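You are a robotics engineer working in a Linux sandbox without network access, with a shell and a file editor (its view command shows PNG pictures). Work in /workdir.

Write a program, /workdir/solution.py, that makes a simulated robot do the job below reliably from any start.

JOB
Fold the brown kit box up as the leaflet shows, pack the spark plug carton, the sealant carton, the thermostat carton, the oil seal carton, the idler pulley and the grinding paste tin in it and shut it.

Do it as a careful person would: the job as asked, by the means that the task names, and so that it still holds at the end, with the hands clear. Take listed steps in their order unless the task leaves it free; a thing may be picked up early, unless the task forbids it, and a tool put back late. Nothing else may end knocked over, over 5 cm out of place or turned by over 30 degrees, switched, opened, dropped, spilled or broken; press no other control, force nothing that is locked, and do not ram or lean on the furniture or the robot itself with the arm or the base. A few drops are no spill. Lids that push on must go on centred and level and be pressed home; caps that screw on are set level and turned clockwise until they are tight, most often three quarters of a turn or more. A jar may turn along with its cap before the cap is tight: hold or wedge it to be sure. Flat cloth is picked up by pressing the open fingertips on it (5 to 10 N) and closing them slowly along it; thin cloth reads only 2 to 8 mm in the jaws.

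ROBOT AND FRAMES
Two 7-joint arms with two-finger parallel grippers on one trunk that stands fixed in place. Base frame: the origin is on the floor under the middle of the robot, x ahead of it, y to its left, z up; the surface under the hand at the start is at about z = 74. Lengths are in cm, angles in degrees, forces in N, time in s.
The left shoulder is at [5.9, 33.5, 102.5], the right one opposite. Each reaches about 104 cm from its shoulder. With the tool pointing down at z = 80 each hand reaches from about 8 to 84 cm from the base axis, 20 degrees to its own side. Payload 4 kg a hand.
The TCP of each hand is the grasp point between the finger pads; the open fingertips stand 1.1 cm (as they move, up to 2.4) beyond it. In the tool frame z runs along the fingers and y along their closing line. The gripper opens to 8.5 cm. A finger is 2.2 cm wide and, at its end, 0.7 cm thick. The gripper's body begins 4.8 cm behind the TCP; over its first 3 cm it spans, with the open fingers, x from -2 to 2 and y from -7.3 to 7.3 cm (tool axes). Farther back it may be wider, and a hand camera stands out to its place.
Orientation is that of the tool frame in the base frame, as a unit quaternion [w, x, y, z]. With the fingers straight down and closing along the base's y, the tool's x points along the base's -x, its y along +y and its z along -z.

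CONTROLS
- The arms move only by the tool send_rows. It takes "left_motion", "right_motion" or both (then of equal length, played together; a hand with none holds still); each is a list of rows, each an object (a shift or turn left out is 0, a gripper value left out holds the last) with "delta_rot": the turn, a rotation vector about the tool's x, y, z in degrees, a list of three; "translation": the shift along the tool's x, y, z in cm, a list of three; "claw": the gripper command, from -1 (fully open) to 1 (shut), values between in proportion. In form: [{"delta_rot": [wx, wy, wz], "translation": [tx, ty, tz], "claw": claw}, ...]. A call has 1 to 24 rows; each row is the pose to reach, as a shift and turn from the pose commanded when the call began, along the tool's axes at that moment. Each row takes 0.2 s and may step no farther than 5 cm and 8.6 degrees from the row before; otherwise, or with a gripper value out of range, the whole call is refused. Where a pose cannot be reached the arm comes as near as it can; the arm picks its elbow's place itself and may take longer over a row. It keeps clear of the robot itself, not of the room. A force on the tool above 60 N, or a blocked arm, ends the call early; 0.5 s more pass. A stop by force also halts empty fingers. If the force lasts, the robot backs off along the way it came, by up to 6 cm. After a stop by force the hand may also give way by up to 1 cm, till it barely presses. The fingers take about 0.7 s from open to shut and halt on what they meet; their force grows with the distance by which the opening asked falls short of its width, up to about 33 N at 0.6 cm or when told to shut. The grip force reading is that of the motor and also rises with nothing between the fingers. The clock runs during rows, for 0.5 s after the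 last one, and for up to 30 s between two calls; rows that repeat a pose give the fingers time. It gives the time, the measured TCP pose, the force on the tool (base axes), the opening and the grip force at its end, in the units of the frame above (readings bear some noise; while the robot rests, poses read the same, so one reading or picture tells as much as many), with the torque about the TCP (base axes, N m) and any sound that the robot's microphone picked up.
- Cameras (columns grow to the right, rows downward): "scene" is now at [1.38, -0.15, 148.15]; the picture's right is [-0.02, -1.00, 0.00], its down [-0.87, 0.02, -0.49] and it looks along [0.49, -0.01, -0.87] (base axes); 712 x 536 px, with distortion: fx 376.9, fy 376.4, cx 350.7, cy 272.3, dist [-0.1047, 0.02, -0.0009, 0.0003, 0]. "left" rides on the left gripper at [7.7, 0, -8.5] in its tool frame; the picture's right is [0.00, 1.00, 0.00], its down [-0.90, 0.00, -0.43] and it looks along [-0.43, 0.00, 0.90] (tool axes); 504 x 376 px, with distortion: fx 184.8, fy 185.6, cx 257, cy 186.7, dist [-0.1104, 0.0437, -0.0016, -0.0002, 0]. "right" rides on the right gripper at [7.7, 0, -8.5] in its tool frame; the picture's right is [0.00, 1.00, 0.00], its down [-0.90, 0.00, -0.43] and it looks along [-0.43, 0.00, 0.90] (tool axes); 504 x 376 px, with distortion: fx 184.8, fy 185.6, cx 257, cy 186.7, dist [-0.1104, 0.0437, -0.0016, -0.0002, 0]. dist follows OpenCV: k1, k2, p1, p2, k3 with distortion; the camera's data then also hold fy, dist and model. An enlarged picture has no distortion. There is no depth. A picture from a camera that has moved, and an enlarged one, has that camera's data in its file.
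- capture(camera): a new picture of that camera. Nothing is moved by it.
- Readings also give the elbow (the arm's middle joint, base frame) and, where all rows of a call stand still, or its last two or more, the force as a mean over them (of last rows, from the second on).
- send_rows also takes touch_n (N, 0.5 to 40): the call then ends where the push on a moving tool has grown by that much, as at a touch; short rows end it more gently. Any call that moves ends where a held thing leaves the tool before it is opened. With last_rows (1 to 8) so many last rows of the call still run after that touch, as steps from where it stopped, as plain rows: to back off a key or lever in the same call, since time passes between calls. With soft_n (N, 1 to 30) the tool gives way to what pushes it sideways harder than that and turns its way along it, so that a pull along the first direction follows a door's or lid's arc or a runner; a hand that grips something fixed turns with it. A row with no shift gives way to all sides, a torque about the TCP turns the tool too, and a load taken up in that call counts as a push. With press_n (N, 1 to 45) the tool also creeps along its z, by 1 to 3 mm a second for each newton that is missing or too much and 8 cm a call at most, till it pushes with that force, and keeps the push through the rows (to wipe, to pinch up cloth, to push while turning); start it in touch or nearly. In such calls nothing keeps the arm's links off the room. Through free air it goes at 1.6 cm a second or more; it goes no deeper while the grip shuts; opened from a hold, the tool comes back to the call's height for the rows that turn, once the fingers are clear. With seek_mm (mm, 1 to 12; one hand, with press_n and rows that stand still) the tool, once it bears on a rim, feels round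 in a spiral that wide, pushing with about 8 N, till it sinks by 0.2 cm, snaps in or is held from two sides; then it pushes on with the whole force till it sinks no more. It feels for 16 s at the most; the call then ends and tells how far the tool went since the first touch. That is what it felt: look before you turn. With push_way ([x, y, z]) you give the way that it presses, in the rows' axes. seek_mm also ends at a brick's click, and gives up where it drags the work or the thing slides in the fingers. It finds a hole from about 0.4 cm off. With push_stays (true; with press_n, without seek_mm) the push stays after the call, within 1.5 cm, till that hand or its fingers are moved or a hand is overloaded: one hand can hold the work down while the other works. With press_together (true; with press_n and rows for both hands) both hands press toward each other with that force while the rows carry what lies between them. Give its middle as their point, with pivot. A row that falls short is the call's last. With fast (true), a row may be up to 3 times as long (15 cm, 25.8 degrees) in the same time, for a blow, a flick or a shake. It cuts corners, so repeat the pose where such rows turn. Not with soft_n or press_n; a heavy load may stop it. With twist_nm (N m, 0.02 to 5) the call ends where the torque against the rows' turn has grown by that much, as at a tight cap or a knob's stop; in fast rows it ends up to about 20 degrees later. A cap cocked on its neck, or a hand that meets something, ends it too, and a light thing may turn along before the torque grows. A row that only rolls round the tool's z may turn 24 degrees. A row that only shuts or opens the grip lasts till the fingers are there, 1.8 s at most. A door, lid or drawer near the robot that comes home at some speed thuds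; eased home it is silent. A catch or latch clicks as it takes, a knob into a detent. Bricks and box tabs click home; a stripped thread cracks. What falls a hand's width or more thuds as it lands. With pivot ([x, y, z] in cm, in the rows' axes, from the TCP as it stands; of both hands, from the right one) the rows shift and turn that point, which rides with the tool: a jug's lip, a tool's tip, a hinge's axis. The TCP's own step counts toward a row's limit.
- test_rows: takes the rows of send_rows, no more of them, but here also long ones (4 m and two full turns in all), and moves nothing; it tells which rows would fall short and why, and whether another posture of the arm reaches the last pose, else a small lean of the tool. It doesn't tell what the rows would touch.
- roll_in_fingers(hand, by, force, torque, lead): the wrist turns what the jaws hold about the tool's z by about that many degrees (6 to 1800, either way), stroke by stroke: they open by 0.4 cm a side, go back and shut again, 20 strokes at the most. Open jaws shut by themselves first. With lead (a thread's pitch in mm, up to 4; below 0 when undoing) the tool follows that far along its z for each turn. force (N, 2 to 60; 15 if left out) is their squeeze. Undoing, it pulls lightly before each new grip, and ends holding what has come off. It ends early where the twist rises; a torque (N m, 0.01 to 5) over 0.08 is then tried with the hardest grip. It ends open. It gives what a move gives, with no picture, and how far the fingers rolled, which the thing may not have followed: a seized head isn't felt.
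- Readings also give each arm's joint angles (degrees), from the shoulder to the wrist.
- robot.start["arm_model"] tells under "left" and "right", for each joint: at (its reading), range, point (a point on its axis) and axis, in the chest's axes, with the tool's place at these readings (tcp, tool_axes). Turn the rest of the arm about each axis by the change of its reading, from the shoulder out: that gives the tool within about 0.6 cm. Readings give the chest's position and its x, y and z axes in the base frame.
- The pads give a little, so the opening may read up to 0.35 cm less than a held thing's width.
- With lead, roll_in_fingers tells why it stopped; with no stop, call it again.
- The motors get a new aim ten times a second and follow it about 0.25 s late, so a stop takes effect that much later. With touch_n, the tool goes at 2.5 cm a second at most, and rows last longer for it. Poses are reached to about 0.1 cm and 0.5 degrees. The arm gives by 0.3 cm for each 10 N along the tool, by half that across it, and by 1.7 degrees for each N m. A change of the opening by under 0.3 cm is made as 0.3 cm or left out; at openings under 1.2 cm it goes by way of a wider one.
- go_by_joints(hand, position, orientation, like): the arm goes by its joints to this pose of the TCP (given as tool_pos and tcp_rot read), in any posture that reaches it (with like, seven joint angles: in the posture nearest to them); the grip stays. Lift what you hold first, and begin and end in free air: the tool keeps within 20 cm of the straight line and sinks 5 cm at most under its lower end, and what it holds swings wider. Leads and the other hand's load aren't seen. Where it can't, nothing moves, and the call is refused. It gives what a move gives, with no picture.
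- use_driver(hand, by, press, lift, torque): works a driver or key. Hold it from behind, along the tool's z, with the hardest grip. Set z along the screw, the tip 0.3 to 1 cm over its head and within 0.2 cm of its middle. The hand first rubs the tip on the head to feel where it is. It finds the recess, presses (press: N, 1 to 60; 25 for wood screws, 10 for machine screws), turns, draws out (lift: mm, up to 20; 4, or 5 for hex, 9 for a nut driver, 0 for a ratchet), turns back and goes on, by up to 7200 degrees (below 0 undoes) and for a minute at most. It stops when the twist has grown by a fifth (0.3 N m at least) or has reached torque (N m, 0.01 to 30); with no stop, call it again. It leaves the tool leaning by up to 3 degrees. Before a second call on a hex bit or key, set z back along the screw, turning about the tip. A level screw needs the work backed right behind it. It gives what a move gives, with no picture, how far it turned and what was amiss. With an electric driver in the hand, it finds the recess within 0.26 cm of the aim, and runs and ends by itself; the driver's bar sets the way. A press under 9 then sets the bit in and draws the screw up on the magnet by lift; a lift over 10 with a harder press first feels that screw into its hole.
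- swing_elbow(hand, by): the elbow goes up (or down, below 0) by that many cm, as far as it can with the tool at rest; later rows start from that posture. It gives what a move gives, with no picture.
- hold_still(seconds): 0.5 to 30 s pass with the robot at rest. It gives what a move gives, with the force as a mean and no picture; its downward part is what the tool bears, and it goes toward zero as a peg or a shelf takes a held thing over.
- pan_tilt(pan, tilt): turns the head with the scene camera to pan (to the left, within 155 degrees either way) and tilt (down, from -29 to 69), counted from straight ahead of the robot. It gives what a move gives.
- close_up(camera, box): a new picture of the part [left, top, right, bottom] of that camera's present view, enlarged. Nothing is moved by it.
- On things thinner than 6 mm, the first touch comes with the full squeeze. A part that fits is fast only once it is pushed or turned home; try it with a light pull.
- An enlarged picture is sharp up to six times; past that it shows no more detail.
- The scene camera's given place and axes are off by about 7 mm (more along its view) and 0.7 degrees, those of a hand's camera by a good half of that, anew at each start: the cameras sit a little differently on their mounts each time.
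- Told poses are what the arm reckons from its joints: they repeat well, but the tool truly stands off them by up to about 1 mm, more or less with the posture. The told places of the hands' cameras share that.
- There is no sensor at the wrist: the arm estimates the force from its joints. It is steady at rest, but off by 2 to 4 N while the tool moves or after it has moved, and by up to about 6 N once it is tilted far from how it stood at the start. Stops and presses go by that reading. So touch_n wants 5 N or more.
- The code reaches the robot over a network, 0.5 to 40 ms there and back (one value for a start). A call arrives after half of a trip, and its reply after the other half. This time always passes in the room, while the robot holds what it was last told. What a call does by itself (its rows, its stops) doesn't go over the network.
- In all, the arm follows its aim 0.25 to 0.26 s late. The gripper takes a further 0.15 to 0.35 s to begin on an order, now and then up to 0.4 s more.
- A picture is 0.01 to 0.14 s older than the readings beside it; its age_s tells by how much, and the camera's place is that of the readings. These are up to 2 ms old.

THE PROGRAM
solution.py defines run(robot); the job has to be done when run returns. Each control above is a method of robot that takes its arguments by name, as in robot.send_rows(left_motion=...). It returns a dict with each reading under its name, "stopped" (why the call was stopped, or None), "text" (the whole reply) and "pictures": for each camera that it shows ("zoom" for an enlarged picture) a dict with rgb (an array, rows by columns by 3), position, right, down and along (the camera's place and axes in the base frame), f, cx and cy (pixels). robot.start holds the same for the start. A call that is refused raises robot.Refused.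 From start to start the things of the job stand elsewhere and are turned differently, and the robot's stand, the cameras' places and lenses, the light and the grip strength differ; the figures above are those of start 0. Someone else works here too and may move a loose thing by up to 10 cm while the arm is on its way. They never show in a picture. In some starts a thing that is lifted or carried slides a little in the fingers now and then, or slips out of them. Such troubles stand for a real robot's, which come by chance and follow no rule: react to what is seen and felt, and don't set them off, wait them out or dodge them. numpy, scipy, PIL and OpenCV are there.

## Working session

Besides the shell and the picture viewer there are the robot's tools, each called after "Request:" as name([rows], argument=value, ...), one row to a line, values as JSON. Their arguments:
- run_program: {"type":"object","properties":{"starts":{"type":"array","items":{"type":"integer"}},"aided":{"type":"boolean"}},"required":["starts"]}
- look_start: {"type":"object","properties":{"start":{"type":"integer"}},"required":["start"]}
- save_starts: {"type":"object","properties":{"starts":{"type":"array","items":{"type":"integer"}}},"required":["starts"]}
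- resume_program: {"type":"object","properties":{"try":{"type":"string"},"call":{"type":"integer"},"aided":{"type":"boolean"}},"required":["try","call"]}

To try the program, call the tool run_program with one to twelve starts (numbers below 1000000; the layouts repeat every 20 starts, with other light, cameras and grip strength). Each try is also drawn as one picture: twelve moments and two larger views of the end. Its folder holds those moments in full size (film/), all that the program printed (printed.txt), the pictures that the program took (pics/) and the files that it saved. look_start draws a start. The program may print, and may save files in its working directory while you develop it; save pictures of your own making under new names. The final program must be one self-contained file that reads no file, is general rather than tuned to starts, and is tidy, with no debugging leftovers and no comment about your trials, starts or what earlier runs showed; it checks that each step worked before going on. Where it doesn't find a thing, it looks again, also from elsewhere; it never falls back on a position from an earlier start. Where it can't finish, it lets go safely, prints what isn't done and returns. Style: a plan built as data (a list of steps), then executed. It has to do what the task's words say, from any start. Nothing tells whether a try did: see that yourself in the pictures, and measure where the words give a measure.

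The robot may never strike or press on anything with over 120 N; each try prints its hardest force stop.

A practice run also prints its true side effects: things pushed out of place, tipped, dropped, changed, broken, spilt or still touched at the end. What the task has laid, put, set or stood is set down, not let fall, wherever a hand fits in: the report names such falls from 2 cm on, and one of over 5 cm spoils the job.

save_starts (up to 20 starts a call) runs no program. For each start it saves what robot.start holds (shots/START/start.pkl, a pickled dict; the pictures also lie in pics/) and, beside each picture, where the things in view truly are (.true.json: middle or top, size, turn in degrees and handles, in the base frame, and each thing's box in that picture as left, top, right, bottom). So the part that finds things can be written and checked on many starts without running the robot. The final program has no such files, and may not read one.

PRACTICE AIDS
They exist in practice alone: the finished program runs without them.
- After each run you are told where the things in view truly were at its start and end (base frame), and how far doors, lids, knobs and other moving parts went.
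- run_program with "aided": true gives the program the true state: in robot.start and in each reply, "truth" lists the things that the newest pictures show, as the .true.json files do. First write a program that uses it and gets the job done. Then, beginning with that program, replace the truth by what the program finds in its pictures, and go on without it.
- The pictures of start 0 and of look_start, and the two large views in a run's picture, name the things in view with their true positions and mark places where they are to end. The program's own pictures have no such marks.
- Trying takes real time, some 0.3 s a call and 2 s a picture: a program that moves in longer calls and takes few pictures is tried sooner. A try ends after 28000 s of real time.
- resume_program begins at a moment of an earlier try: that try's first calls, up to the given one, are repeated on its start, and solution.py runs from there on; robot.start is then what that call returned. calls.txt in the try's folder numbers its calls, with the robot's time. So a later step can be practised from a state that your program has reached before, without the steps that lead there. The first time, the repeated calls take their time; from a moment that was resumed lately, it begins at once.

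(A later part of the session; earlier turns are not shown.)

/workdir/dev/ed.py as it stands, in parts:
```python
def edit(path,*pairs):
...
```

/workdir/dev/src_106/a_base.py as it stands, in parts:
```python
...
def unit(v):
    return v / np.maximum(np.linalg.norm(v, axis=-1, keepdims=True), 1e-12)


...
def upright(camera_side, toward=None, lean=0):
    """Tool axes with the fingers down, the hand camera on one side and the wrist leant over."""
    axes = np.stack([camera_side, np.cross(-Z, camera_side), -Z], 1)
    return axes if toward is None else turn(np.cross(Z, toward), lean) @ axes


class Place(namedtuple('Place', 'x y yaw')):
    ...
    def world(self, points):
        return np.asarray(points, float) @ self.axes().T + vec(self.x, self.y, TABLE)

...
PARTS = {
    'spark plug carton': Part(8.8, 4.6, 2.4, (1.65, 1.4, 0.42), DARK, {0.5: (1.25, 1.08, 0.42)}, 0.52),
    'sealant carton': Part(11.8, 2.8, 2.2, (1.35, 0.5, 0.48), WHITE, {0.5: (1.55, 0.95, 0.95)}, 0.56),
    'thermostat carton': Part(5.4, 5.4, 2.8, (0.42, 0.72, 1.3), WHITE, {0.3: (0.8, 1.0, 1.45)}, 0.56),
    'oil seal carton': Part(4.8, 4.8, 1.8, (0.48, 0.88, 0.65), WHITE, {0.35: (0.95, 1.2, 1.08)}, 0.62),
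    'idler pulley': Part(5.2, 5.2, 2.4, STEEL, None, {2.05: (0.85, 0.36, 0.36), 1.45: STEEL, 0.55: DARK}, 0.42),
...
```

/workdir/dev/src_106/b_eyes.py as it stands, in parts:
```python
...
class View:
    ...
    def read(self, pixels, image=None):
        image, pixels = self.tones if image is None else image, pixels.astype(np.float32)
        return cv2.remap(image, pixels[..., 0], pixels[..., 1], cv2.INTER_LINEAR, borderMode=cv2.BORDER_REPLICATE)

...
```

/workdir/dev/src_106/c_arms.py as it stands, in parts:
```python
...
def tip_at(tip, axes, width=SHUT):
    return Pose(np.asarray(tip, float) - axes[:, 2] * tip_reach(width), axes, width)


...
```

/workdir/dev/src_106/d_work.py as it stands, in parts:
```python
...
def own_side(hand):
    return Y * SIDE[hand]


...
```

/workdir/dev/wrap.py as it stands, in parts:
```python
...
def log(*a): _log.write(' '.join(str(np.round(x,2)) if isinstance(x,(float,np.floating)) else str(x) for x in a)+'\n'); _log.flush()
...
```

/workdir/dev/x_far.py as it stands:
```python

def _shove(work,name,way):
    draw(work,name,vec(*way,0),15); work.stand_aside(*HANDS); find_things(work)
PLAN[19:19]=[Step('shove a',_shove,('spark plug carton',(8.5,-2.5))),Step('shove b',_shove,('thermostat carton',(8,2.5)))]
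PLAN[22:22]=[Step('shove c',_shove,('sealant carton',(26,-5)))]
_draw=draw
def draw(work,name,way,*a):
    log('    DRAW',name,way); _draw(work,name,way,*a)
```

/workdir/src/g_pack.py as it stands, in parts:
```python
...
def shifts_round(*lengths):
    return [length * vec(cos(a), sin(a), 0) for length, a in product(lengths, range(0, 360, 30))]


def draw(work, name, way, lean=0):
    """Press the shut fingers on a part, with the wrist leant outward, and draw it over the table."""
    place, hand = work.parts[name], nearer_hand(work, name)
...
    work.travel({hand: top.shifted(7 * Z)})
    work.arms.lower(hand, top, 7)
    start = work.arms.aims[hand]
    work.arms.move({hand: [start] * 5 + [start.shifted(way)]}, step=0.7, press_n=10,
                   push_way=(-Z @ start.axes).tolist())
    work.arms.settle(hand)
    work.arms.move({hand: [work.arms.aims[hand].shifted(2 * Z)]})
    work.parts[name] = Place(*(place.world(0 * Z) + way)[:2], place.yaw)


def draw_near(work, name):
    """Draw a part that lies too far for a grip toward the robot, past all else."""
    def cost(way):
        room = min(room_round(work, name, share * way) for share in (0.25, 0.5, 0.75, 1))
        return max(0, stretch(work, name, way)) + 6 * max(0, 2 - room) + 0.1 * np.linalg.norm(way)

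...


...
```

```bash
cd /workdir && sed -E 's/ (FW|wt|iw|bw|flap|nw|fw|nwing|fwing|nfe|ffe|nbe|fbe)=[-0-9]+//g' runs/109_start335/log.txt | grep -v "look\|hinge" | grep -A6 "DRAW\|!!" | cut -c1-130 | head -70; grep "^#\|END" runs/109_start335/log.txt
```

```text
    DRAW spark plug carton [ 8.5 -2.5  0. ]
    160 377s |l tip[28.1 32.2  9. ] F[-0. -1. -2.] w0.00 
    161 380s |l tip[28.1 32.3  2.7] F[-0. -1.  1.] w0.00 stopped in row 8 (left hand): the force on the tool changed by as much as
    162 385s |l tip[36.6 29.6  2.8] F[-2. -1.  6.] w0.00 
    163 385s |l tip[36.5 29.6  3.9] F[ 0. -1.  0.] w0.00 
    164 389s |l tip[-0.  34.1 13.5] F[ 1.  1. -1.] w0.00 |r tip[  0. -23.  14.] F[-0. -1. -2.] w0.00 
    165 392s |l tip[-24.8  54.2  18.1] F[-1. -2. -1.] w0.00 |r tip[-26.7 -37.8  18.1] F[-2. -0. -2.] w0.00 
--
    DRAW thermostat carton [8.  2.5 0. ]
    168 405s |r tip[ 29.  -29.3   9.3] F[-2. -1. -3.] w0.00 
    169 409s |r tip[ 29.1 -29.4   2.3] F[-1.  1. -2.] w0.00 
    170 412s |r tip[ 37.1 -27.3   0.5] F[-5. -1.  6.] w0.00 
    171 413s |r tip[ 37.  -27.2   1.8] F[ 0.  0. -2.] w0.00 
    172 417s |l tip[-0.  34.  13.9] F[ 1. -0.  1.] w0.00 |r tip[ -0.  -23.1  13.6] F[-1. -1. -1.] w0.00 
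    173 420s |l tip[-24.9  54.3  18.2] F[ 0. -1. -2.] w0.00 |r tip[-26.8 -37.6  18. ] F[-1.  2. -2.] w0.00 
--
    DRAW spark plug carton [-11.26   6.5    0.  ]
    176 435s |l tip[36.6 29.4  9.4] F[0. 0. 0.] w0.00 
    177 439s |l tip[36.3 29.3  2.8] F[ 0. -1.  2.] w0.00 stopped in row 8 (left hand): the force on the tool changed by as much as
    178 444s |l tip[25.6 35.8  2.8] F[ 6. -5. 11.] w0.00 
    179 445s |l tip[25.1 36.1  3.7] F[ 0. -1. -2.] w0.00 
    180 448s |l tip[23.1 36.8  9.2] F[-2. -1. -1.] w8.48 
    part 5 spark p True score 0.79 at [80.9 29. ] err [0.1 0.2 0. ] z1.2 tilt 0
--
    DRAW sealant carton [26. -5.  0.]
    203 487s |l tip[ 9.5 42.3  8.7] F[ 1. -3. -2.] w0.00 
    204 490s |l tip[ 9.6 42.3  2.4] F[ 1. -0. -1.] w0.00 stopped in row 8 (left hand): the force on the tool changed by as much as
    205 495s |l tip[21.  39.9  2.4] F[-6.  0. 10.] w0.00 
    206 500s |l tip[35.3 36.8  2.6] F[-3. -2.  8.] w0.00 
    207 501s |l tip[35.3 36.7  3.9] F[ 3. -1. -1.] w0.00 
    208 504s |l tip[-0.  34.1 13.5] F[-1. -1.  0.] w0.00 |r tip[  0.  -23.   15.3] F[-1. -0. -3.] w8.50 
--
    DRAW sealant carton [-8.66  5.    0.  ]
    212 522s |l tip[35.4 37.   8.8] F[-1. -1. -2.] w0.00 
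    213 525s |l tip[35.4 37.2  2.6] F[-1. -2.  7.] w0.00 
    214 530s |l tip[27.3 42.   0.4] F[ 7. -4. 11.] w0.00 
    215 531s |l tip[26.8 42.4  1.3] F[ 2. -1. -2.] w0.00 
    216 534s |l tip[24.7 44.8  9.2] F[ 1. -1. -1.] w8.50 
    part 13 sealant False score 0.18 at [81.9 35.2] err [-7.5  4.1  2. ] z1.4 tilt 90
--
    DRAW sealant carton [-8.66  5.    0.  ]
    220 548s |l tip[34.8 38.3  8.6] F[-0. -2. -0.] w0.00 
    221 552s |l tip[34.7 38.4  3.2] F[ 0. -1.  1.] w0.00 stopped in row 7 (left hand): the force on the tool changed by as much as
    222 557s |l tip[26.6 43.3  0.4] F[ 6. -6. 10.] w0.00 
    223 557s |l tip[26.1 43.6  1.3] F[ 1. -2. -2.] w0.00 
    224 561s |l tip[24.1 46.   9.2] F[-2. -0.  0.] w8.48 
    part 15 sealant False score 0.19 at [81.1 36.4] err [-8.5  5.3 -1. ] z1.4 tilt 90
--
!! pack the sealant carton: the sealant carton is not to be seen
    239 600s |l tip[-24.9  54.1  17.9] F[ 2. -1. -0.] w0.00 
    240 602s |r tip[ 18.  -30.2  22.1] F[-1.  1. -1.] w8.50 
    241 604s |l tip[ 0.  34.  13.9] F[1. 0. 0.] w0.00 |r tip[  0.  -23.   15.3] F[-1.  0. -1.] w8.50 
    242 607s |l tip[-24.8  54.2  18. ] F[-0. -1. -1.] w0.00 |r tip[-26.9 -37.6  18.1] F[-1.  0. -2.] w0.00 
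    245 610s |l tip[26.1 43.7 19. ] F[ 1. -1. -2.] w8.50 |r tip[-26.9 -37.7  18. ] F[-2.  1. -2.] w0.00 
    part 24 sealant True score 0.73 at [88.3 32.1] err [-1.3  1.  -7. ] z1.4 tilt 90
    DRAW sealant carton [-7.  0.  0.]
    247 618s |l tip[33.3 39.   8.7] F[ 1. -1. -1.] w0.00 
    248 622s |l tip[33.4 39.2  2.6] F[ 0. -1.  2.] w0.00 stopped in row 7 (left hand): the force on the tool changed by as much as
    249 626s |l tip[26.7 39.4  0.4] F[ 6. -2.  6.] w0.00 
    250 626s |l tip[26.3 39.4  1.6] F[ 1. -1. -2.] w0.00 
    251 630s |l tip[24.5 41.4  9.5] F[ 1.  1. -1.] w8.48 
    part 25 sealant False score 0.54 at [81.3 32.1] err [-5.3 -0.1  0. ] z1.4 tilt 90
--
    DRAW sealant carton [-7.  0.  0.]
    253 640s |l tip[32.1 39.   8.8] F[ 0. -0. -2.] w0.00 
    254 644s |l tip[32.1 39.   3.2] F[ 1. -2.  0.] w0.00 stopped in row 7 (left hand): the force on the tool changed by as much as
    255 647s |l tip[25.  39.1  0.4] F[ 3. -1.  1.] w0.00 
    256 648s |l tip[24.9 39.2  2.2] F[ 2. -2. -2.] w0.00 
    257 651s |l tip[24.2 40.3 10.3] F[-1. -2. -2.] w8.50 
    part 26 sealant False score 0.23 at [80.1 32. ] err [-5.6  0.2 -1. ] z1.1 tilt 0
#19 shove a call 159 t=374
#20 shove b call 167 t=392
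#21 pack the spark plug carton call 175 t=420
#22 shove c call 202 t=485
#23 pack the sealant carton call 211 t=506
#24 pack the thermostat carton call 281 t=706
END 755.0 FW=90 wt=82 iw=97 flap=65 nwing=90 nfe=90 fwing=91
```

```bash
cd /workdir && cat > /tmp/e6.py <<'E'
exec(open('dev/ed.py').read())
edit('src/g_pack.py',
('''    top = tip_at(place.world(Z * (PARTS[name].height - 0.5)), upright(own_side(hand), own_side(hand), lean))
''','''    # Leaning fingers bear on one edge, which has to be behind the middle, or a narrow part rolls over.
    spot = place.world(Z * (PARTS[name].height - 0.5)) - 1.3 * unit(way) * (lean > 0)
    top = tip_at(spot, upright(own_side(hand), own_side(hand), lean))
'''))
E
python3 /tmp/e6.py; python3 dev/mk.py "save=1,verbose=['shove','pack'],last=23" runs/109_start335/state23.pkl dev/x_far.py
```

```text
resume at call 211
```

Request:
resume_program(try="109_start335", call=211, aided=true)

```text
start 335: the program ran to its end; ended at 565 s after 27 calls; force stops 0; side effects: none; picture: runs/110_start335/film.png
truly, at the start (base frame, cm): brown kit box middle [54.8, -5.9, 74.1], turned 4.0 degrees; spark plug carton middle [83.3, 24.9, 75.2], turned 76.0 degrees; brown kit box inside top [54.8, -5.7, 74.3], turned 4.0 degrees; sealant carton middle [64.7, 34.9, 75.1], turned 55.0 degrees; thermostat carton middle [85.9, -36.7, 75.4], turned 34.0 degrees; oil seal carton middle [77.8, -48.5, 74.9], turned 93.0 degrees; idler pulley middle [63.1, -38.0, 75.2], turned -107.0 degrees; grinding paste tin middle [49.6, 37.4, 75.2], turned -113.0 degrees; short boot middle [46.8, -68.7, 74.9], turned 0.0 degrees; short boot middle [51.1, -74.7, 74.9], turned -180.0 degrees; brown kit box lid flap middle [52.6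, 25.0, 74.1], turned to 0.0 degrees (shut 90.0, open 0.0); brown kit box lid middle [53.3, 15.2, 74.1], turned to 0.0 degrees (shut 90.0, open 0.0); brown kit box left lid wing middle [41.1, 14.7, 74.1], turned to 0.0 degrees (shut 90.0, open 0.0); short boot middle [58.8, -65.2, 74.9], turned -180.0 degrees; brown kit box right lid wing middle [65.5, 16.4, 74.1], turned to 0.0 degrees (shut 90.0, open 0.0); brown kit box back wall middle [54.1, 4.9, 74.1], turned to -0.0 degrees (shut 90.0, open 0.0)
truly, at the end (base frame, cm): brown kit box middle [55.9, -7.7, 74.1], turned 1.0 degrees; spark plug carton middle [49.6, -4.8, 75.5], turned 91.0 degrees; brown kit box inside top [55.9, -7.5, 74.3], turned 1.0 degrees; sealant carton middle [59.0, -1.8, 75.4], turned -179.0 degrees; thermostat carton middle [94.5, -39.1, 75.4], turned 28.0 degrees; oil seal carton middle [77.8, -48.5, 74.9], turned 93.0 degrees; idler pulley middle [63.1, -38.0, 75.2], turned -107.0 degrees; grinding paste tin middle [49.6, 37.4, 75.2], turned -113.0 degrees; brown kit box lid flap middle [55.3, 21.2, 80.3], turned to 65.3 degrees (shut 90.0, open 0.0); brown kit box wall top middle [56.1, -15.6, 79.5], turned to 82.1 degrees (shut 90.0, open 0.0); brown kit box lid middle [55.4, 13.2, 76.7], turned to -0.6 degrees (shut 90.0, open 0.0); brown kit box right lid wing middle [65.6, 13.3, 78.7], turned to 90.9 degrees (shut 90.0, open 0.0); brown kit box front wall middle [56.1, -15.9, 76.8], turned to 89.5 degrees (shut 90.0, open 0.0); brown kit box left lid wing middle [45.2, 12.9, 78.7], turned to 90.2 degrees (shut 90.0, open 0.0); brown kit box inner wall middle [56.1, -15.2, 76.9], turned to 97.1 degrees (shut 90.0, open 0.0); brown kit box left front ear middle [48.3, -15.7,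 76.9], turned to 89.6 degrees (shut 90.0, open 0.0)
truly, parts that move: brown kit box lid flap turns from 90 (shut) to 0 (open) degrees: 0 at the start, 0 to 65.3 on the way, 65.3 at the end; brown kit box lid turns from 90 (shut) to 0 (open) degrees: 0 at the start, -0.6 to 0 on the way, -0.6 at the end; brown kit box left lid wing turns from 90 (shut) to 0 (open) degrees: 0 at the start, 0 to 90.2 on the way, 90.2 at the end; brown kit box right lid wing turns from 90 (shut) to 0 (open) degrees: 0 at the start, 0 to 90.9 on the way, 90.9 at the end; brown kit box back wall turns from 90 (shut) to 0 (open) degrees: -0 at the start, -0 to 11.6 on the way, 11.6 at the end; brown kit box wall top turns from 90 (shut) to 0 (open) degrees: 82.1 at the start, 82.1 to 82.1 on the way, 82.1 at the end; brown kit box front wall turns from 90 (shut) to 0 (open) degrees: 89.5 at the start, 89.5 to 89.5 on the way, 89.5 at the end; brown kit box inner wall turns from 90 (shut) to 0 (open) degrees: 97.1 at the start, 97.1 to 97.1 on the way, 97.1 at the end
```

```bash
cd /workdir && sed -E 's/ (FW|wt|iw|bw|flap|nw|fw|nwing|fwing|nfe|ffe|nbe|fbe)=[-0-9]+//g' runs/110_start335/log.txt | grep -v "look\|hinge" | cut -c1-130 | head -50
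```

```text
#23 pack the sealant carton call 211 t=506
    DRAW sealant carton [-8.66  5.    0.  ]
    212 512s |l tip[36.5 36.4  8.8] F[ 1. -2.  1.] w0.00 
    213 515s |l tip[36.6 36.5  2.6] F[-2. -3.  9.] w0.00 
    214 520s |l tip[28.4 41.5  2.6] F[ 8. -3. 10.] w0.00 
    215 520s |l tip[27.9 41.8  3.4] F[ 1. -2. -1.] w0.00 
    216 523s |l tip[24.7 44.5  9.3] F[-1. -1. -0.] w8.50 
    part 1 sealant True score 0.75 at [81.9 35.5] err [ 0.1  0.1 -1. ] z1.1 tilt 0
    219 526s |l tip[27.  44.6  4.2] F[ 0. -2. -1.] w5.44 
    220 528s |l tip[27.6 44.4  1. ] F[ 1. -1.  1.] w5.44 
      held 220 [-2.   0.  -0.1] yaw 1 tilt 0 w5.44 [ 1. -0.  1.]
    221 529s |l tip[27.7 44.4  0.8] F[ 1. -1.  1.] w3.01 
      held 221 [-2.1 -0.1 -0.3] yaw 0 tilt 1 w3.01 [ 1. -1.  1.]
    222 533s |l tip[10.2 31.7 13. ] F[ 1. -1. -2.] w2.84 
      held 222 [-1.9 -0.1 -0.1] yaw 0 tilt 5 w2.84 [ 1. -1. -2.]
    223 536s |l tip[1.7 3.3 5.4] F[ 2. -1. -1.] w2.84 
      held 223 [-1.9 -0.1 -0.1] yaw 0 tilt 4 w2.84 [ 2. -0. -1.]
    224 538s |l tip[1.8 3.3 1.3] F[-1. -1.  7.] w2.84 
      held 224 [-1.9 -0.  -0.2] yaw 0 tilt 4 w2.84 [-1. -1.  7.]
    225 541s |l tip[1.7 3.3 6.1] F[-2. -1. -2.] w4.32 
      held 225 [-2.  -0.1  4.7] yaw -1 tilt 0 w4.32 [-2. -1. -2.]
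    226 544s |l tip[ 0.1 33.9 14.1] F[ 3. -0. -2.] w4.32 
    227 548s |r tip[-0.1  5.1 11.1] F[-1.  2. -0.] w8.48 
    part 4 sealant True score 0.73 at [3.9 3.3] err [0.2 0.1 0. ] z1.4 tilt 0
    230 552s |r tip[2.  3.4 5.2] F[-1. -0. -2.] w4.19 
    231 554s |r tip[2.  3.4 1.9] F[-1.  2. -2.] w4.19 
      held 231 [-1.7 -0.1  0.5] yaw 0 tilt 0 w4.19 [-1.  2. -2.]
    232 556s |r tip[2.  3.4 1.8] F[-1.  2. -2.] w2.81 
      held 232 [-1.7  0.   0.4] yaw 0 tilt 0 w2.81 [-1.  2. -2.]
    233 557s |r tip[1.5 6.  1.9] F[ 2. -1. -2.] w2.81 
      held 233 [-1.7 -0.   0.4] yaw 0 tilt 0 w2.81 [ 2. -0. -2.]
    234 559s |r tip[1.6 6.  7.1] F[-1. -1. -5.] w3.67 
      held 234 [-1.6 -0.1  5.7] yaw 0 tilt 0 w3.67 [-1. -1. -5.]
    235 562s |r tip[-0.   5.  10.9] F[-2.  1. -3.] w8.48 
    part 6 sealant True score 0.70 at [3.2 6. ] err [0.1 0.1 0.3] z1.4 tilt 0
    238 565s |r tip[ -0.  -23.   15.5] F[-2. -0. -2.] w8.48 
END 565.3
```

```bash
cd /workdir && cat > /tmp/e7.py <<'E'
exec(open('dev/ed.py').read())
edit('src/g_pack.py',
('''def draw(work, name, way, lean=0):
    """Press the shut fingers on a part, with the wrist leant outward, and draw it over the table."""
''','''def draw(work, name, way, lean=0, behind=0.0):
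    """Press the shut fingers on a part, so far behind its middle, and draw it over the table."""
'''),
('''    # Leaning fingers bear on one edge, which has to be behind the middle, or a narrow part rolls over.
    spot = place.world(Z * (PARTS[name].height - 0.5)) - 1.3 * unit(way) * (lean > 0)
''','''    spot = place.world(Z * (PARTS[name].height - 0.5)) - behind * unit(way)
'''),
('''    draw(work, name, min(shifts_round(4, 7, 10, 13), key=cost), 15)
''','''    # The wrist leans away from the leaflet. A narrow part would roll over if pressed in its middle.
    draw(work, name, min(shifts_round(4, 7, 10, 13), key=cost), lean=15, behind=1.3)
'''))
E
python3 /tmp/e7.py; cat > dev/x_log.py <<'E'

_draw=draw
def draw(work,name,way,**k):
    log('    DRAW',name,way); _draw(work,name,way,**k)
E
python3 dev/mk.py "save=1,slip={'spa':[22],'sea':[22],'idl':[-12]}" dev/x_log.py; cp -r src dev/src_111
```

```text
(no output)
```

Request:
run_program(starts=[341,342,343,344,345,346], aided=true)

```text
start 341: the program ran to its end; ended at 830 s after 424 calls; force stops 0; side effects: none; picture: runs/111_start341/film.png
truly, at the start (base frame, cm): brown kit box middle [43.4, -9.0, 74.1], turned 34.0 degrees; spark plug carton middle [35.4, 26.9, 75.2], turned 106.0 degrees; brown kit box inside top [43.3, -8.8, 74.3], turned 34.0 degrees; sealant carton middle [59.8, 19.9, 75.1], turned 33.0 degrees; thermostat carton middle [41.8, -51.0, 75.4], turned -20.0 degrees; oil seal carton middle [57.1, -33.6, 74.9], turned 37.0 degrees; idler pulley middle [71.4, -40.9, 75.2], turned 136.0 degrees; grinding paste tin middle [44.5, 31.5, 75.2], turned -20.0 degrees; brown kit box right back ear middle [48.6, 7.4, 74.1], turned to 0.0 degrees (shut 90.0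, open 0.0); brown kit box right side middle [54.5, -1.6, 74.1], turned to 0.0 degrees (shut 90.0, open 0.0); brown kit box inner wall middle [52.7, -22.9, 74.1], turned to -0.0 degrees (shut 90.0, open 0.0); brown kit box right lid wing middle [41.8, 15.7, 74.1], turned to 0.0 degrees (shut 90.0, open 0.0); brown kit box wall top middle [51.0, -20.5, 74.1], turned to -0.0 degrees (shut 90.0, open 0.0); brown kit box left front ear middle [38.3, -25.3, 74.1], turned to -0.0 degrees (shut 90.0, open 0.0); brown kit box front wall middle [49.4, -18.0, 74.1], turned to -0.0 degrees (shut 90.0, open 0.0); brown kit box back wall middle [37.4, 0.1, 74.1], turned to -0.0 degrees (shut 90.0, open 0.0)
truly, at the end (base frame, cm): brown kit box middle [47.6, -9.4, 74.1], turned 3.0 degrees; brown kit box wall top middle [47.9, -17.3, 79.5], turned to 84.7 degrees (shut 90.0, open 0.0); brown kit box front wall middle [48.0, -17.6, 76.8], turned to 89.5 degrees (shut 90.0, open 0.0); brown kit box inner wall middle [47.9, -16.9, 76.9], turned to 94.5 degrees (shut 90.0, open 0.0); brown kit box lid flap middle [47.9, -16.5, 76.8], turned to 86.7 degrees (shut 90.0, open 0.0); brown kit box left front ear middle [40.2, -17.6, 76.8], turned to 89.6 degrees (shut 90.0, open 0.0); brown kit box lid middle [47.5, -8.8, 79.2], turned to 93.2 degrees (shut 90.0, open 0.0); brown kit box right lid wing middle [57.7, -8.6, 77.2], turned to 91.8 degrees (shut 90.0, open 0.0); brown kit box right side middle [58.2, -8.9, 76.8], turned to 89.5 degrees (shut 90.0, open 0.0); brown kit box left lid wing middle [37.3, -9.6, 77.2], turned to 88.0 degrees (shut 90.0, open 0.0); brown kit box left side middle [36.9, -9.9, 76.8], turned to 89.5 degrees (shut 90.0, open 0.0); brown kit box back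 wall middle [47.2, -1.2, 76.8], turned to 88.4 degrees (shut 90.0, open 0.0); brown kit box left back ear middle [39.4, -2.0, 76.8], turned to 89.5 degrees (shut 90.0, open 0.0); leaflet middle [85.3, -11.6, 87.3], turned -78.0 degrees
truly, parts that move: brown kit box right back ear turns from 90 (shut) to 0 (open) degrees: 0 at the start, -76.9 to 158.1 on the way, 86.9 at the end; brown kit box right side turns from 90 (shut) to 0 (open) degrees: 0 at the start, 0 to 160.6 on the way, 89.5 at the end; brown kit box inner wall turns from 90 (shut) to 0 (open) degrees: -0 at the start, -0 to 132.8 on the way, 94.5 at the end; brown kit box right lid wing turns from 90 (shut) to 0 (open) degrees: 0 at the start, 0 to 162.7 on the way, 91.8 at the end; brown kit box wall top turns from 90 (shut) to 0 (open) degrees: -0 at the start, -1.3 to 85.4 on the way, 84.7 at the end; brown kit box left front ear turns from 90 (shut) to 0 (open) degrees: -0 at the start, -78.9 to 160 on the way, 89.6 at the end; brown kit box front wall turns from 90 (shut) to 0 (open) degrees: -0 at the start, -0.1 to 90.5 on the way, 89.5 at the end; brown kit box back wall turns from 90 (shut) to 0 (open) degrees: -0 at the start, -0.1 to 90.5 on the way, 88.4 at the end
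clear the way: the held thing left the tool (injected)
pack the spark plug carton: the held thing left the tool (injected)
pack the idler pulley: stopped in row 4 (right hand): the force on the tool changed by as much as was asked; the commanded pose now lies on the row's line, as far along as the tool got
pack the idler pulley: the held thing left the tool (injected)

start 342: the program ran to its end; ended at 1122 s after 600 calls; force stops 0; side effects: none; picture: runs/111_start342/film.png
truly, at the start (base frame, cm): brown kit box middle [43.5, -12.8, 74.1], turned 6.0 degrees; spark plug carton middle [32.0, 33.9, 75.2], turned 43.0 degrees; brown kit box inside top [43.4, -12.7, 74.3], turned 6.0 degrees; sealant carton middle [48.7, 33.9, 75.1], turned 84.0 degrees; thermostat carton middle [49.0, -39.9, 75.4], turned -173.0 degrees; oil seal carton middle [38.5, -44.3, 74.9], turned 148.0 degrees; idler pulley middle [58.8, -38.1, 75.2], turned 46.0 degrees; grinding paste tin middle [41.6, 24.8, 75.2], turned -134.0 degrees; brown kit box inner wall middle [45.3, -29.5, 74.1], turned to -0.0 degrees (shut 90.0, open 0.0); brown kit box wall top middle [45.0, -26.6, 74.1], turned to -0.0 degrees (shut 90.0, open 0.0); brown kit box lid middle [41.2, 8.2, 74.1], turned to 0.0 degrees (shut 90.0, open 0.0); brown kit box front wall middle [44.6, -23.6, 74.1], turned to -0.0 degrees (shut 90.0, open 0.0); brown kit box left lid wing middle [29.0, 7.2, 74.1], turned to 0.0 degrees (shut 90.0, open 0.0); brown kit box back wall middle [42.3, -2.1, 74.1], turned to -0.0 degrees (shut 90.0, open 0.0); brown kit box right front ear middle [57.9, -22.1, 74.1], turned to -0.0 degrees (shut 90.0, open 0.0); brown kit box left back ear middle [29.1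, -3.6, 74.1], turned to 0.0 degrees (shut 90.0, open 0.0)
truly, at the end (base frame, cm): brown kit box middle [53.8, -13.5, 74.1], turned 6.0 degrees; brown kit box inside top [53.8, -13.3, 74.3], turned 6.0 degrees; sealant carton middle [56.5, -7.2, 75.4], turned -174.0 degrees; grinding paste tin middle [54.0, -13.9, 75.5], turned 4.0 degrees; brown kit box wall top middle [54.6, -21.3, 79.5], turned to 82.3 degrees (shut 90.0, open 0.0); brown kit box front wall middle [54.6, -21.6, 76.8], turned to 89.5 degrees (shut 90.0, open 0.0); brown kit box inner wall middle [54.5, -20.9, 76.9], turned to 96.8 degrees (shut 90.0, open 0.0); brown kit box lid flap middle [54.5, -20.4, 76.7], turned to 85.5 degrees (shut 90.0, open 0.0); brown kit box lid middle [53.7, -12.8, 79.2], turned to 94.3 degrees (shut 90.0, open 0.0); leaflet middle [73.0, 4.3, 87.3], turned -85.0 degrees; brown kit box right side middle [64.4, -12.4, 76.8], turned to 89.6 degrees (shut 90.0, open 0.0); brown kit box right lid wing middle [63.8, -12.0, 77.1], turned to 91.8 degrees (shut 90.0, open 0.0); brown kit box left side middle [43.2, -14.5, 76.8], turned to 89.6 degrees (shut 90.0, open 0.0); brown kit box left lid wing middle [43.6, -14.0, 77.1], turned to 91.1 degrees (shut 90.0, open 0.0); brown kit box back wall middle [53.0, -5.2, 76.8], turned to 87.7 degrees (shut 90.0, open 0.0); brown kit box left back ear middle [45.3, -6.4, 76.8], turned to 89.5 degrees (shut 90.0, open 0.0)
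truly, parts that move: brown kit box inner wall turns from 90 (shut) to 0 (open) degrees: -0 at the start, -0 to 129.5 on the way, 96.8 at the end; brown kit box wall top turns from 90 (shut) to 0 (open) degrees: -0 at the start, -1.4 to 82.8 on the way, 82.3 at the end; brown kit box lid turns from 90 (shut) to 0 (open) degrees: 0 at the start, -2.6 to 94.3 on the way, 94.3 at the end; brown kit box front wall turns from 90 (shut) to 0 (open) degrees: -0 at the start, -0.1 to 90.5 on the way, 89.5 at the end; brown kit box left lid wing turns from 90 (shut) to 0 (open) degrees: 0 at the start, 0 to 161.8 on the way, 91.1 at the end; brown kit box back wall turns from 90 (shut) to 0 (open) degrees: -0 at the start, -0.1 to 90.5 on the way, 87.7 at the end; brown kit box right front ear turns from 90 (shut) to 0 (open) degrees: -0 at the start, -76.9 to 159.7 on the way, 89.6 at the end; brown kit box left back ear turns from 90 (shut) to 0 (open) degrees: 0 at the start, -78.9 to 158.3 on the way, 89.5 at the end
clear the way: stopped in row 9 (left hand): the held thing left the tool; the commanded pose is now the measured one
pack the spark plug carton: the held thing left the tool (injected)
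pack the spark plug carton: the fingers hold 0.0 cm, which is not the spark plug carton
pack the sealant carton: the held thing left the tool (injected)
pack the idler pulley: the held thing left the tool (injected)
shut the lid: the lid stands open
shut the lid: the lid stands open
shut the lid: the lid stands open
shut the lid: the lid stands open
shut the lid: the lid stands open
shut the lid: the lid stands open
Not done: shut the lid

start 343: the program ran to its end; ended at 903 s after 465 calls; force stops 0; side effects: none; picture: runs/111_start343/film.png
truly, at the start (base frame, cm): brown kit box middle [55.3, -21.7, 74.1], turned 28.0 degrees; spark plug carton middle [51.0, 21.3, 75.2], turned -13.0 degrees; brown kit box inside top [55.2, -21.6, 74.3], turned 28.0 degrees; sealant carton middle [50.4, 32.1, 75.1], turned -15.0 degrees; thermostat carton middle [56.6, -49.1, 75.4], turned 117.0 degrees; oil seal carton middle [68.9, -42.3, 74.9], turned -153.0 degrees; idler pulley middle [63.7, -57.9, 75.2], turned -91.0 degrees; grinding paste tin middle [65.3, 28.4, 75.2], turned -121.0 degrees; brown kit box left front ear middle [48.6, -37.4, 74.1], turned to -0.0 degrees (shut 90.0, open 0.0); brown kit box front wall middle [60.3, -31.3, 74.1], turned to -0.0 degrees (shut 90.0, open 0.0); brown kit box wall top middle [61.7, -33.9, 74.1], turned to -0.0 degrees (shut 90.0, open 0.0); brown kit box left side middle [43.5, -28.0, 74.1], turned to 0.0 degrees (shut 90.0, open 0.0); brown kit box inner wall middle [63.1, -36.5, 74.1], turned to -0.0 degrees (shut 90.0, open 0.0); brown kit box left back ear middle [38.5, -18.4, 74.1], turned to 0.0 degrees (shut 90.0, open 0.0); brown kit box right lid wing middle [56.0, 3.0, 74.1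], turned to 0.0 degrees (shut 90.0, open 0.0); brown kit box right front ear middle [72.1, -25.0, 74.1], turned to -0.0 degrees (shut 90.0, open 0.0)
truly, at the end (base frame, cm): brown kit box middle [50.3, -9.9, 74.1], turned 8.0 degrees; brown kit box wall top middle [51.4, -17.7, 79.5], turned to 84.3 degrees (shut 90.0, open 0.0); brown kit box front wall middle [51.4, -18.0, 76.8], turned to 89.5 degrees (shut 90.0, open 0.0); brown kit box inner wall middle [51.3, -17.3, 76.9], turned to 94.9 degrees (shut 90.0, open 0.0); brown kit box lid flap middle [51.3, -16.8, 76.8], turned to 86.1 degrees (shut 90.0, open 0.0); brown kit box left front ear middle [43.7, -18.7, 76.8], turned to 89.6 degrees (shut 90.0, open 0.0); brown kit box lid middle [50.2, -9.2, 79.2], turned to 93.7 degrees (shut 90.0, open 0.0); brown kit box left side middle [39.7, -11.3, 76.8], turned to 89.5 degrees (shut 90.0, open 0.0); brown kit box left lid wing middle [40.1, -10.9, 77.2], turned to 89.2 degrees (shut 90.0, open 0.0); brown kit box right lid wing middle [60.4, -8.1, 77.2], turned to 90.0 degrees (shut 90.0, open 0.0); brown kit box right side middle [60.9, -8.4, 76.8], turned to 89.5 degrees (shut 90.0, open 0.0); brown kit box back wall middle [49.2, -1.7, 76.8], turned to 87.8 degrees (shut 90.0, open 0.0); brown kit box left back ear middle [41.6, -3.2, 76.8], turned to 89.5 degrees (shut 90.0, open 0.0); leaflet middle [87.5, -13.3, 87.3], turned -81.0 degrees
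truly, parts that move: brown kit box left front ear turns from 90 (shut) to 0 (open) degrees: -0 at the start, -76.8 to 159.1 on the way, 89.6 at the end; brown kit box front wall turns from 90 (shut) to 0 (open) degrees: -0 at the start, -0.1 to 90.5 on the way, 89.5 at the end; brown kit box wall top turns from 90 (shut) to 0 (open) degrees: -0 at the start, -1.5 to 85.5 on the way, 84.3 at the end; brown kit box left side turns from 90 (shut) to 0 (open) degrees: 0 at the start, 0 to 160.6 on the way, 89.5 at the end; brown kit box inner wall turns from 90 (shut) to 0 (open) degrees: -0 at the start, -0 to 135.1 on the way, 94.9 at the end; brown kit box left back ear turns from 90 (shut) to 0 (open) degrees: 0 at the start, -76.8 to 158.6 on the way, 89.5 at the end; brown kit box right lid wing turns from 90 (shut) to 0 (open) degrees: 0 at the start, 0 to 161.9 on the way, 90 at the end; brown kit box right front ear turns from 90 (shut) to 0 (open) degrees: -0 at the start, -76.1 to 159.7 on the way, 89.6 at the end
pack the spark plug carton: the held thing left the tool (injected)
pack the spark plug carton: stopped in row 5 (left hand): the held thing left the tool; the commanded pose is now the measured one
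pack the spark plug carton: stopped in row 6 (left hand): the held thing left the tool; the commanded pose is now the measured one
pack the sealant carton: the held thing left the tool (injected)
pack the idler pulley: the held thing left the tool (injected)

start 344: the program ran to its end; ended at 1302 s after 677 calls; force stops 0; side effects: none; picture: runs/111_start344/film.png
truly, at the start (base frame, cm): brown kit box middle [52.6, -18.4, 74.1], turned -24.0 degrees; spark plug carton middle [41.2, 30.6, 75.2], turned -8.0 degrees; brown kit box inside top [52.7, -18.2, 74.3], turned -24.0 degrees; sealant carton middle [67.8, 24.9, 75.1], turned 10.0 degrees; thermostat carton middle [37.0, -36.9, 75.4], turned 75.0 degrees; oil seal carton middle [36.8, -50.5, 74.9], turned 4.0 degrees; idler pulley middle [57.4, -42.1, 75.2], turned 60.0 degrees; grinding paste tin middle [41.6, 8.5, 75.2], turned -104.0 degrees; brown kit box inner wall middle [45.7, -33.6, 74.1], turned to -0.0 degrees (shut 90.0, open 0.0); brown kit box wall top middle [46.9, -30.9, 74.1], turned to -0.0 degrees (shut 90.0, open 0.0); brown kit box front wall middle [48.1, -28.2, 74.1], turned to -0.0 degrees (shut 90.0, open 0.0); brown kit box right front ear middle [60.3, -33.7, 74.1], turned to -0.0 degrees (shut 90.0, open 0.0); brown kit box left front ear middle [36.0, -22.7, 74.1], turned to -0.0 degrees (shut 90.0, open 0.0); brown kit box right side middle [64.7, -23.9, 74.1], turned to 0.0 degrees (shut 90.0, open 0.0); brown kit box left lid wing middle [50.3, 6.2, 74.1], turned to 0.0 degrees (shut 90.0, open 0.0); brown kit box left back ear middle [44.9, -3.1, 74.1], turned to 0.0 degrees (shut 90.0, open 0.0)
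truly, at the end (base frame, cm): brown kit box middle [66.2, -16.7, 74.1], turned -9.0 degrees; brown kit box inside top [66.2, -16.6, 74.3], turned -9.0 degrees; sealant carton middle [70.6, -11.7, 75.4], turned -9.0 degrees; grinding paste tin middle [65.5, -17.6, 75.5], turned -35.0 degrees; brown kit box wall top middle [64.9, -24.5, 79.5], turned to 81.3 degrees (shut 90.0, open 0.0); brown kit box front wall middle [64.9, -24.8, 76.8], turned to 89.5 degrees (shut 90.0, open 0.0); brown kit box inner wall middle [65.0, -24.1, 76.9], turned to 97.8 degrees (shut 90.0, open 0.0); brown kit box lid flap middle [65.1, -23.7, 76.7], turned to 85.4 degrees (shut 90.0, open 0.0); brown kit box lid middle [66.3, -16.0, 79.2], turned to 94.4 degrees (shut 90.0, open 0.0); brown kit box left side middle [55.6, -15.0, 76.8], turned to 89.7 degrees (shut 90.0, open 0.0); brown kit box back wall middle [67.5, -8.6, 76.8], turned to 87.7 degrees (shut 90.0, open 0.0); brown kit box left lid wing middle [56.1, -14.6, 77.1], turned to 88.1 degrees (shut 90.0, open 0.0); brown kit box right side middle [76.7, -18.4, 76.8], turned to 89.7 degrees (shut 90.0, open 0.0); brown kit box right lid wing middle [76.3, -17.9, 77.1], turned to 91.2 degrees (shut 90.0, open 0.0); brown kit box left back ear middle [59.8, -7.8, 76.8], turned to 89.5 degrees (shut 90.0, open 0.0); leaflet middle [88.8, -13.3, 87.3], turned -104.0 degrees
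truly, parts that move: brown kit box inner wall turns from 90 (shut) to 0 (open) degrees: -0 at the start, -0 to 132.6 on the way, 97.8 at the end; brown kit box wall top turns from 90 (shut) to 0 (open) degrees: -0 at the start, -0 to 82.1 on the way, 81.3 at the end; brown kit box front wall turns from 90 (shut) to 0 (open) degrees: -0 at the start, -0.1 to 90.5 on the way, 89.5 at the end; brown kit box right front ear turns from 90 (shut) to 0 (open) degrees: -0 at the start, -75.9 to 158.8 on the way, 89.6 at the end; brown kit box left front ear turns from 90 (shut) to 0 (open) degrees: -0 at the start, -78 to 159.1 on the way, 89.6 at the end; brown kit box right side turns from 90 (shut) to 0 (open) degrees: 0 at the start, 0 to 160.3 on the way, 89.7 at the end; brown kit box left lid wing turns from 90 (shut) to 0 (open) degrees: 0 at the start, 0 to 166.9 on the way, 88.1 at the end; brown kit box left back ear turns from 90 (shut) to 0 (open) degrees: 0 at the start, -78 to 159.2 on the way, 89.5 at the end
pack the spark plug carton: the held thing left the tool (injected)
pack the spark plug carton: the fingers hold 0.0 cm, which is not the spark plug carton
pack the spark plug carton: stopped in row 4 (left hand): the force on the tool changed by as much as was asked; the commanded pose now lies on the row's line, as far along as the tool got
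pack the sealant carton: the held thing left the tool (injected)
pack the idler pulley: the held thing left the tool (injected)
see that the near wing still stands: the near wing stands at 76 degrees
shut the lid: the lid stands open
shut the lid: the lid stands open
shut the lid: the lid stands open
shut the lid: the lid stands open
shut the lid: the lid stands open
shut the lid: the lid stands open
Not done: shut the lid

start 345: the program ran to its end; ended at 974 s after 485 calls; force stops 0; side effects: none; picture: runs/111_start345/film.png
truly, at the start (base frame, cm): brown kit box middle [50.0, -20.9, 74.1], turned -12.0 degrees; spark plug carton middle [65.2, 23.8, 75.2], turned -71.0 degrees; brown kit box inside top [50.0, -20.7, 74.3], turned -12.0 degrees; sealant carton middle [54.7, 24.1, 75.1], turned -97.0 degrees; thermostat carton middle [56.2, -52.5, 75.4], turned 129.0 degrees; oil seal carton middle [43.7, -49.4, 74.9], turned 57.0 degrees; idler pulley middle [68.8, -46.6, 75.2], turned -12.0 degrees; grinding paste tin middle [45.4, 22.4, 75.2], turned 24.0 degrees; brown kit box wall top middle [47.1, -34.4, 74.1], turned to -0.0 degrees (shut 90.0, open 0.0); brown kit box front wall middle [47.7, -31.5, 74.1], turned to -0.0 degrees (shut 90.0, open 0.0); brown kit box inner wall middle [46.4, -37.3, 74.1], turned to -0.0 degrees (shut 90.0, open 0.0); brown kit box right front ear middle [60.7, -34.2, 74.1], turned to -0.0 degrees (shut 90.0, open 0.0); brown kit box left front ear middle [34.7, -28.6, 74.1], turned to -0.0 degrees (shut 90.0, open 0.0); brown kit box lid middle [54.5, -0.3, 74.1], turned to 0.0 degrees (shut 90.0, open 0.0); brown kit box right side middle [63.0, -23.7, 74.1], turned to 0.0 degrees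 (shut 90.0, open 0.0); brown kit box lid flap middle [56.6, 9.4, 74.1], turned to 0.0 degrees (shut 90.0, open 0.0)
truly, at the end (base frame, cm): brown kit box middle [55.2, -14.3, 74.1], turned 6.0 degrees; brown kit box wall top middle [56.0, -22.1, 79.5], turned to 80.8 degrees (shut 90.0, open 0.0); brown kit box front wall middle [56.1, -22.4, 76.8], turned to 89.5 degrees (shut 90.0, open 0.0); brown kit box inner wall middle [56.0, -21.7, 77.0], turned to 98.4 degrees (shut 90.0, open 0.0); brown kit box lid flap middle [56.0, -21.3, 76.6], turned to 86.5 degrees (shut 90.0, open 0.0); brown kit box left front ear middle [48.4, -22.9, 76.8], turned to 89.6 degrees (shut 90.0, open 0.0); brown kit box lid middle [55.2, -13.7, 79.1], turned to 93.5 degrees (shut 90.0, open 0.0); brown kit box left lid wing middle [45.1, -15.0, 77.1], turned to 91.5 degrees (shut 90.0, open 0.0); brown kit box left side middle [44.6, -15.4, 76.8], turned to 89.6 degrees (shut 90.0, open 0.0); brown kit box right lid wing middle [65.3, -12.9, 77.1], turned to 91.6 degrees (shut 90.0, open 0.0); brown kit box right side middle [65.8, -13.1, 76.8], turned to 89.6 degrees (shut 90.0, open 0.0); brown kit box back wall middle [54.3, -6.1, 76.8], turned to 89.0 degrees (shut 90.0, open 0.0); brown kit box left back ear middle [46.7, -7.3, 76.8], turned to 89.5 degrees (shut 90.0, open 0.0); leaflet middle [89.5, -11.5, 87.3], turned -97.0 degrees; short boot middle [48.8, -75.2, 74.9], turned -180.0 degrees
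truly, parts that move: brown kit box wall top turns from 90 (shut) to 0 (open) degrees: -0 at the start, -0 to 81.4 on the way, 80.8 at the end; brown kit box front wall turns from 90 (shut) to 0 (open) degrees: -0 at the start, -0.1 to 90.5 on the way, 89.5 at the end; brown kit box inner wall turns from 90 (shut) to 0 (open) degrees: -0 at the start, -0 to 130.3 on the way, 98.4 at the end; brown kit box right front ear turns from 90 (shut) to 0 (open) degrees: -0 at the start, -77.3 to 159 on the way, 89.6 at the end; brown kit box left front ear turns from 90 (shut) to 0 (open) degrees: -0 at the start, -78 to 160.6 on the way, 89.6 at the end; brown kit box lid turns from 90 (shut) to 0 (open) degrees: 0 at the start, -15.6 to 93.5 on the way, 93.5 at the end; brown kit box right side turns from 90 (shut) to 0 (open) degrees: 0 at the start, 0 to 160.8 on the way, 89.6 at the end; brown kit box lid flap turns from 90 (shut) to 0 (open) degrees: 0 at the start, -1.1 to 117 on the way, 86.5 at the end
find the parts again: the sealant carton is not to be seen
find the parts again: the sealant carton is not to be seen
pack the spark plug carton: the held thing left the tool (injected)
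pack the sealant carton: the held thing left the tool (injected)
pack the idler pulley: the held thing left the tool (injected)

start 346: the program ran to its end; ended at 862 s after 428 calls; force stops 0; side effects: none; picture: runs/111_start346/film.png
truly, at the start (base frame, cm): brown kit box middle [56.6, -18.4, 74.1], turned 8.0 degrees; spark plug carton middle [78.9, 15.0, 75.2], turned 132.0 degrees; brown kit box inside top [56.6, -18.2, 74.3], turned 8.0 degrees; sealant carton middle [68.6, 20.7, 75.1], turned 109.0 degrees; thermostat carton middle [55.4, -50.5, 75.4], turned -131.0 degrees; oil seal carton middle [53.6, -59.8, 74.9], turned 144.0 degrees; idler pulley middle [82.5, -51.2, 75.2], turned -98.0 degrees; grinding paste tin middle [49.2, 21.5, 75.2], turned 164.0 degrees; brown kit box inner wall middle [58.8, -35.0, 74.1], turned to -0.0 degrees (shut 90.0, open 0.0); brown kit box left front ear middle [44.8, -30.8, 74.1], turned to -0.0 degrees (shut 90.0, open 0.0); brown kit box wall top middle [58.4, -32.1, 74.1], turned to -0.0 degrees (shut 90.0, open 0.0); brown kit box front wall middle [58.0, -29.1, 74.1], turned to -0.0 degrees (shut 90.0, open 0.0); brown kit box left side middle [43.4, -20.1, 74.1], turned to 0.0 degrees (shut 90.0, open 0.0); brown kit box right front ear middle [71.2, -27.3, 74.1], turned to -0.0 degrees (shut 90.0, open 0.0); brown kit box right side middle [69.8, -16.6, 74.1], turned to 0.0 degrees (shut 90.0, open 0.0); brown kit box left back ear middle [42.0, -9.5, 74.1], turned to 0.0 degrees (shut 90.0, open 0.0)
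truly, at the end (base frame, cm): brown kit box middle [57.0, -16.8, 74.1], turned 3.0 degrees; brown kit box wall top middle [57.4, -24.6, 79.5], turned to 81.3 degrees (shut 90.0, open 0.0); brown kit box front wall middle [57.4, -24.9, 76.8], turned to 89.5 degrees (shut 90.0, open 0.0); brown kit box inner wall middle [57.4, -24.2, 76.9], turned to 97.9 degrees (shut 90.0, open 0.0); brown kit box lid flap middle [57.3, -23.8, 76.7], turned to 85.7 degrees (shut 90.0, open 0.0); brown kit box left front ear middle [49.7, -25.0, 76.8], turned to 89.6 degrees (shut 90.0, open 0.0); brown kit box lid middle [56.9, -16.1, 79.2], turned to 94.1 degrees (shut 90.0, open 0.0); brown kit box right lid wing middle [66.9, -15.8, 77.2], turned to 96.3 degrees (shut 90.0, open 0.0); brown kit box right side middle [67.6, -16.2, 76.8], turned to 89.6 degrees (shut 90.0, open 0.0); brown kit box left side middle [46.3, -17.3, 76.8], turned to 89.6 degrees (shut 90.0, open 0.0); brown kit box left lid wing middle [46.8, -16.9, 77.1], turned to 91.1 degrees (shut 90.0, open 0.0); brown kit box back wall middle [56.5, -8.5, 76.8], turned to 87.8 degrees (shut 90.0, open 0.0); brown kit box left back ear middle [48.8, -9.4, 76.8], turned to 89.8 degrees (shut 90.0, open 0.0); leaflet middle [91.1, -15.5, 87.3], turned -87.0 degrees; short boot middle [58.7, -80.2, 74.9], turned -180.0 degrees
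truly, parts that move: brown kit box inner wall turns from 90 (shut) to 0 (open) degrees: -0 at the start, -0 to 128.1 on the way, 97.9 at the end; brown kit box left front ear turns from 90 (shut) to 0 (open) degrees: -0 at the start, -77.9 to 161.7 on the way, 89.6 at the end; brown kit box wall top turns from 90 (shut) to 0 (open) degrees: -0 at the start, -0 to 81.6 on the way, 81.3 at the end; brown kit box front wall turns from 90 (shut) to 0 (open) degrees: -0 at the start, -0.1 to 90.5 on the way, 89.5 at the end; brown kit box left side turns from 90 (shut) to 0 (open) degrees: 0 at the start, 0 to 160.9 on the way, 89.6 at the end; brown kit box right front ear turns from 90 (shut) to 0 (open) degrees: -0 at the start, -72.8 to 159.6 on the way, 89.6 at the end; brown kit box right side turns from 90 (shut) to 0 (open) degrees: 0 at the start, 0 to 159.4 on the way, 89.6 at the end; brown kit box left back ear turns from 90 (shut) to 0 (open) degrees: 0 at the start, -77.8 to 158.3 on the way, 89.8 at the end
pack the spark plug carton: the held thing left the tool (injected)
pack the sealant carton: the held thing left the tool (injected)
pack the idler pulley: the held thing left the tool (injected)
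see that the far wing still stands: the far wing stands at 82 degrees
```

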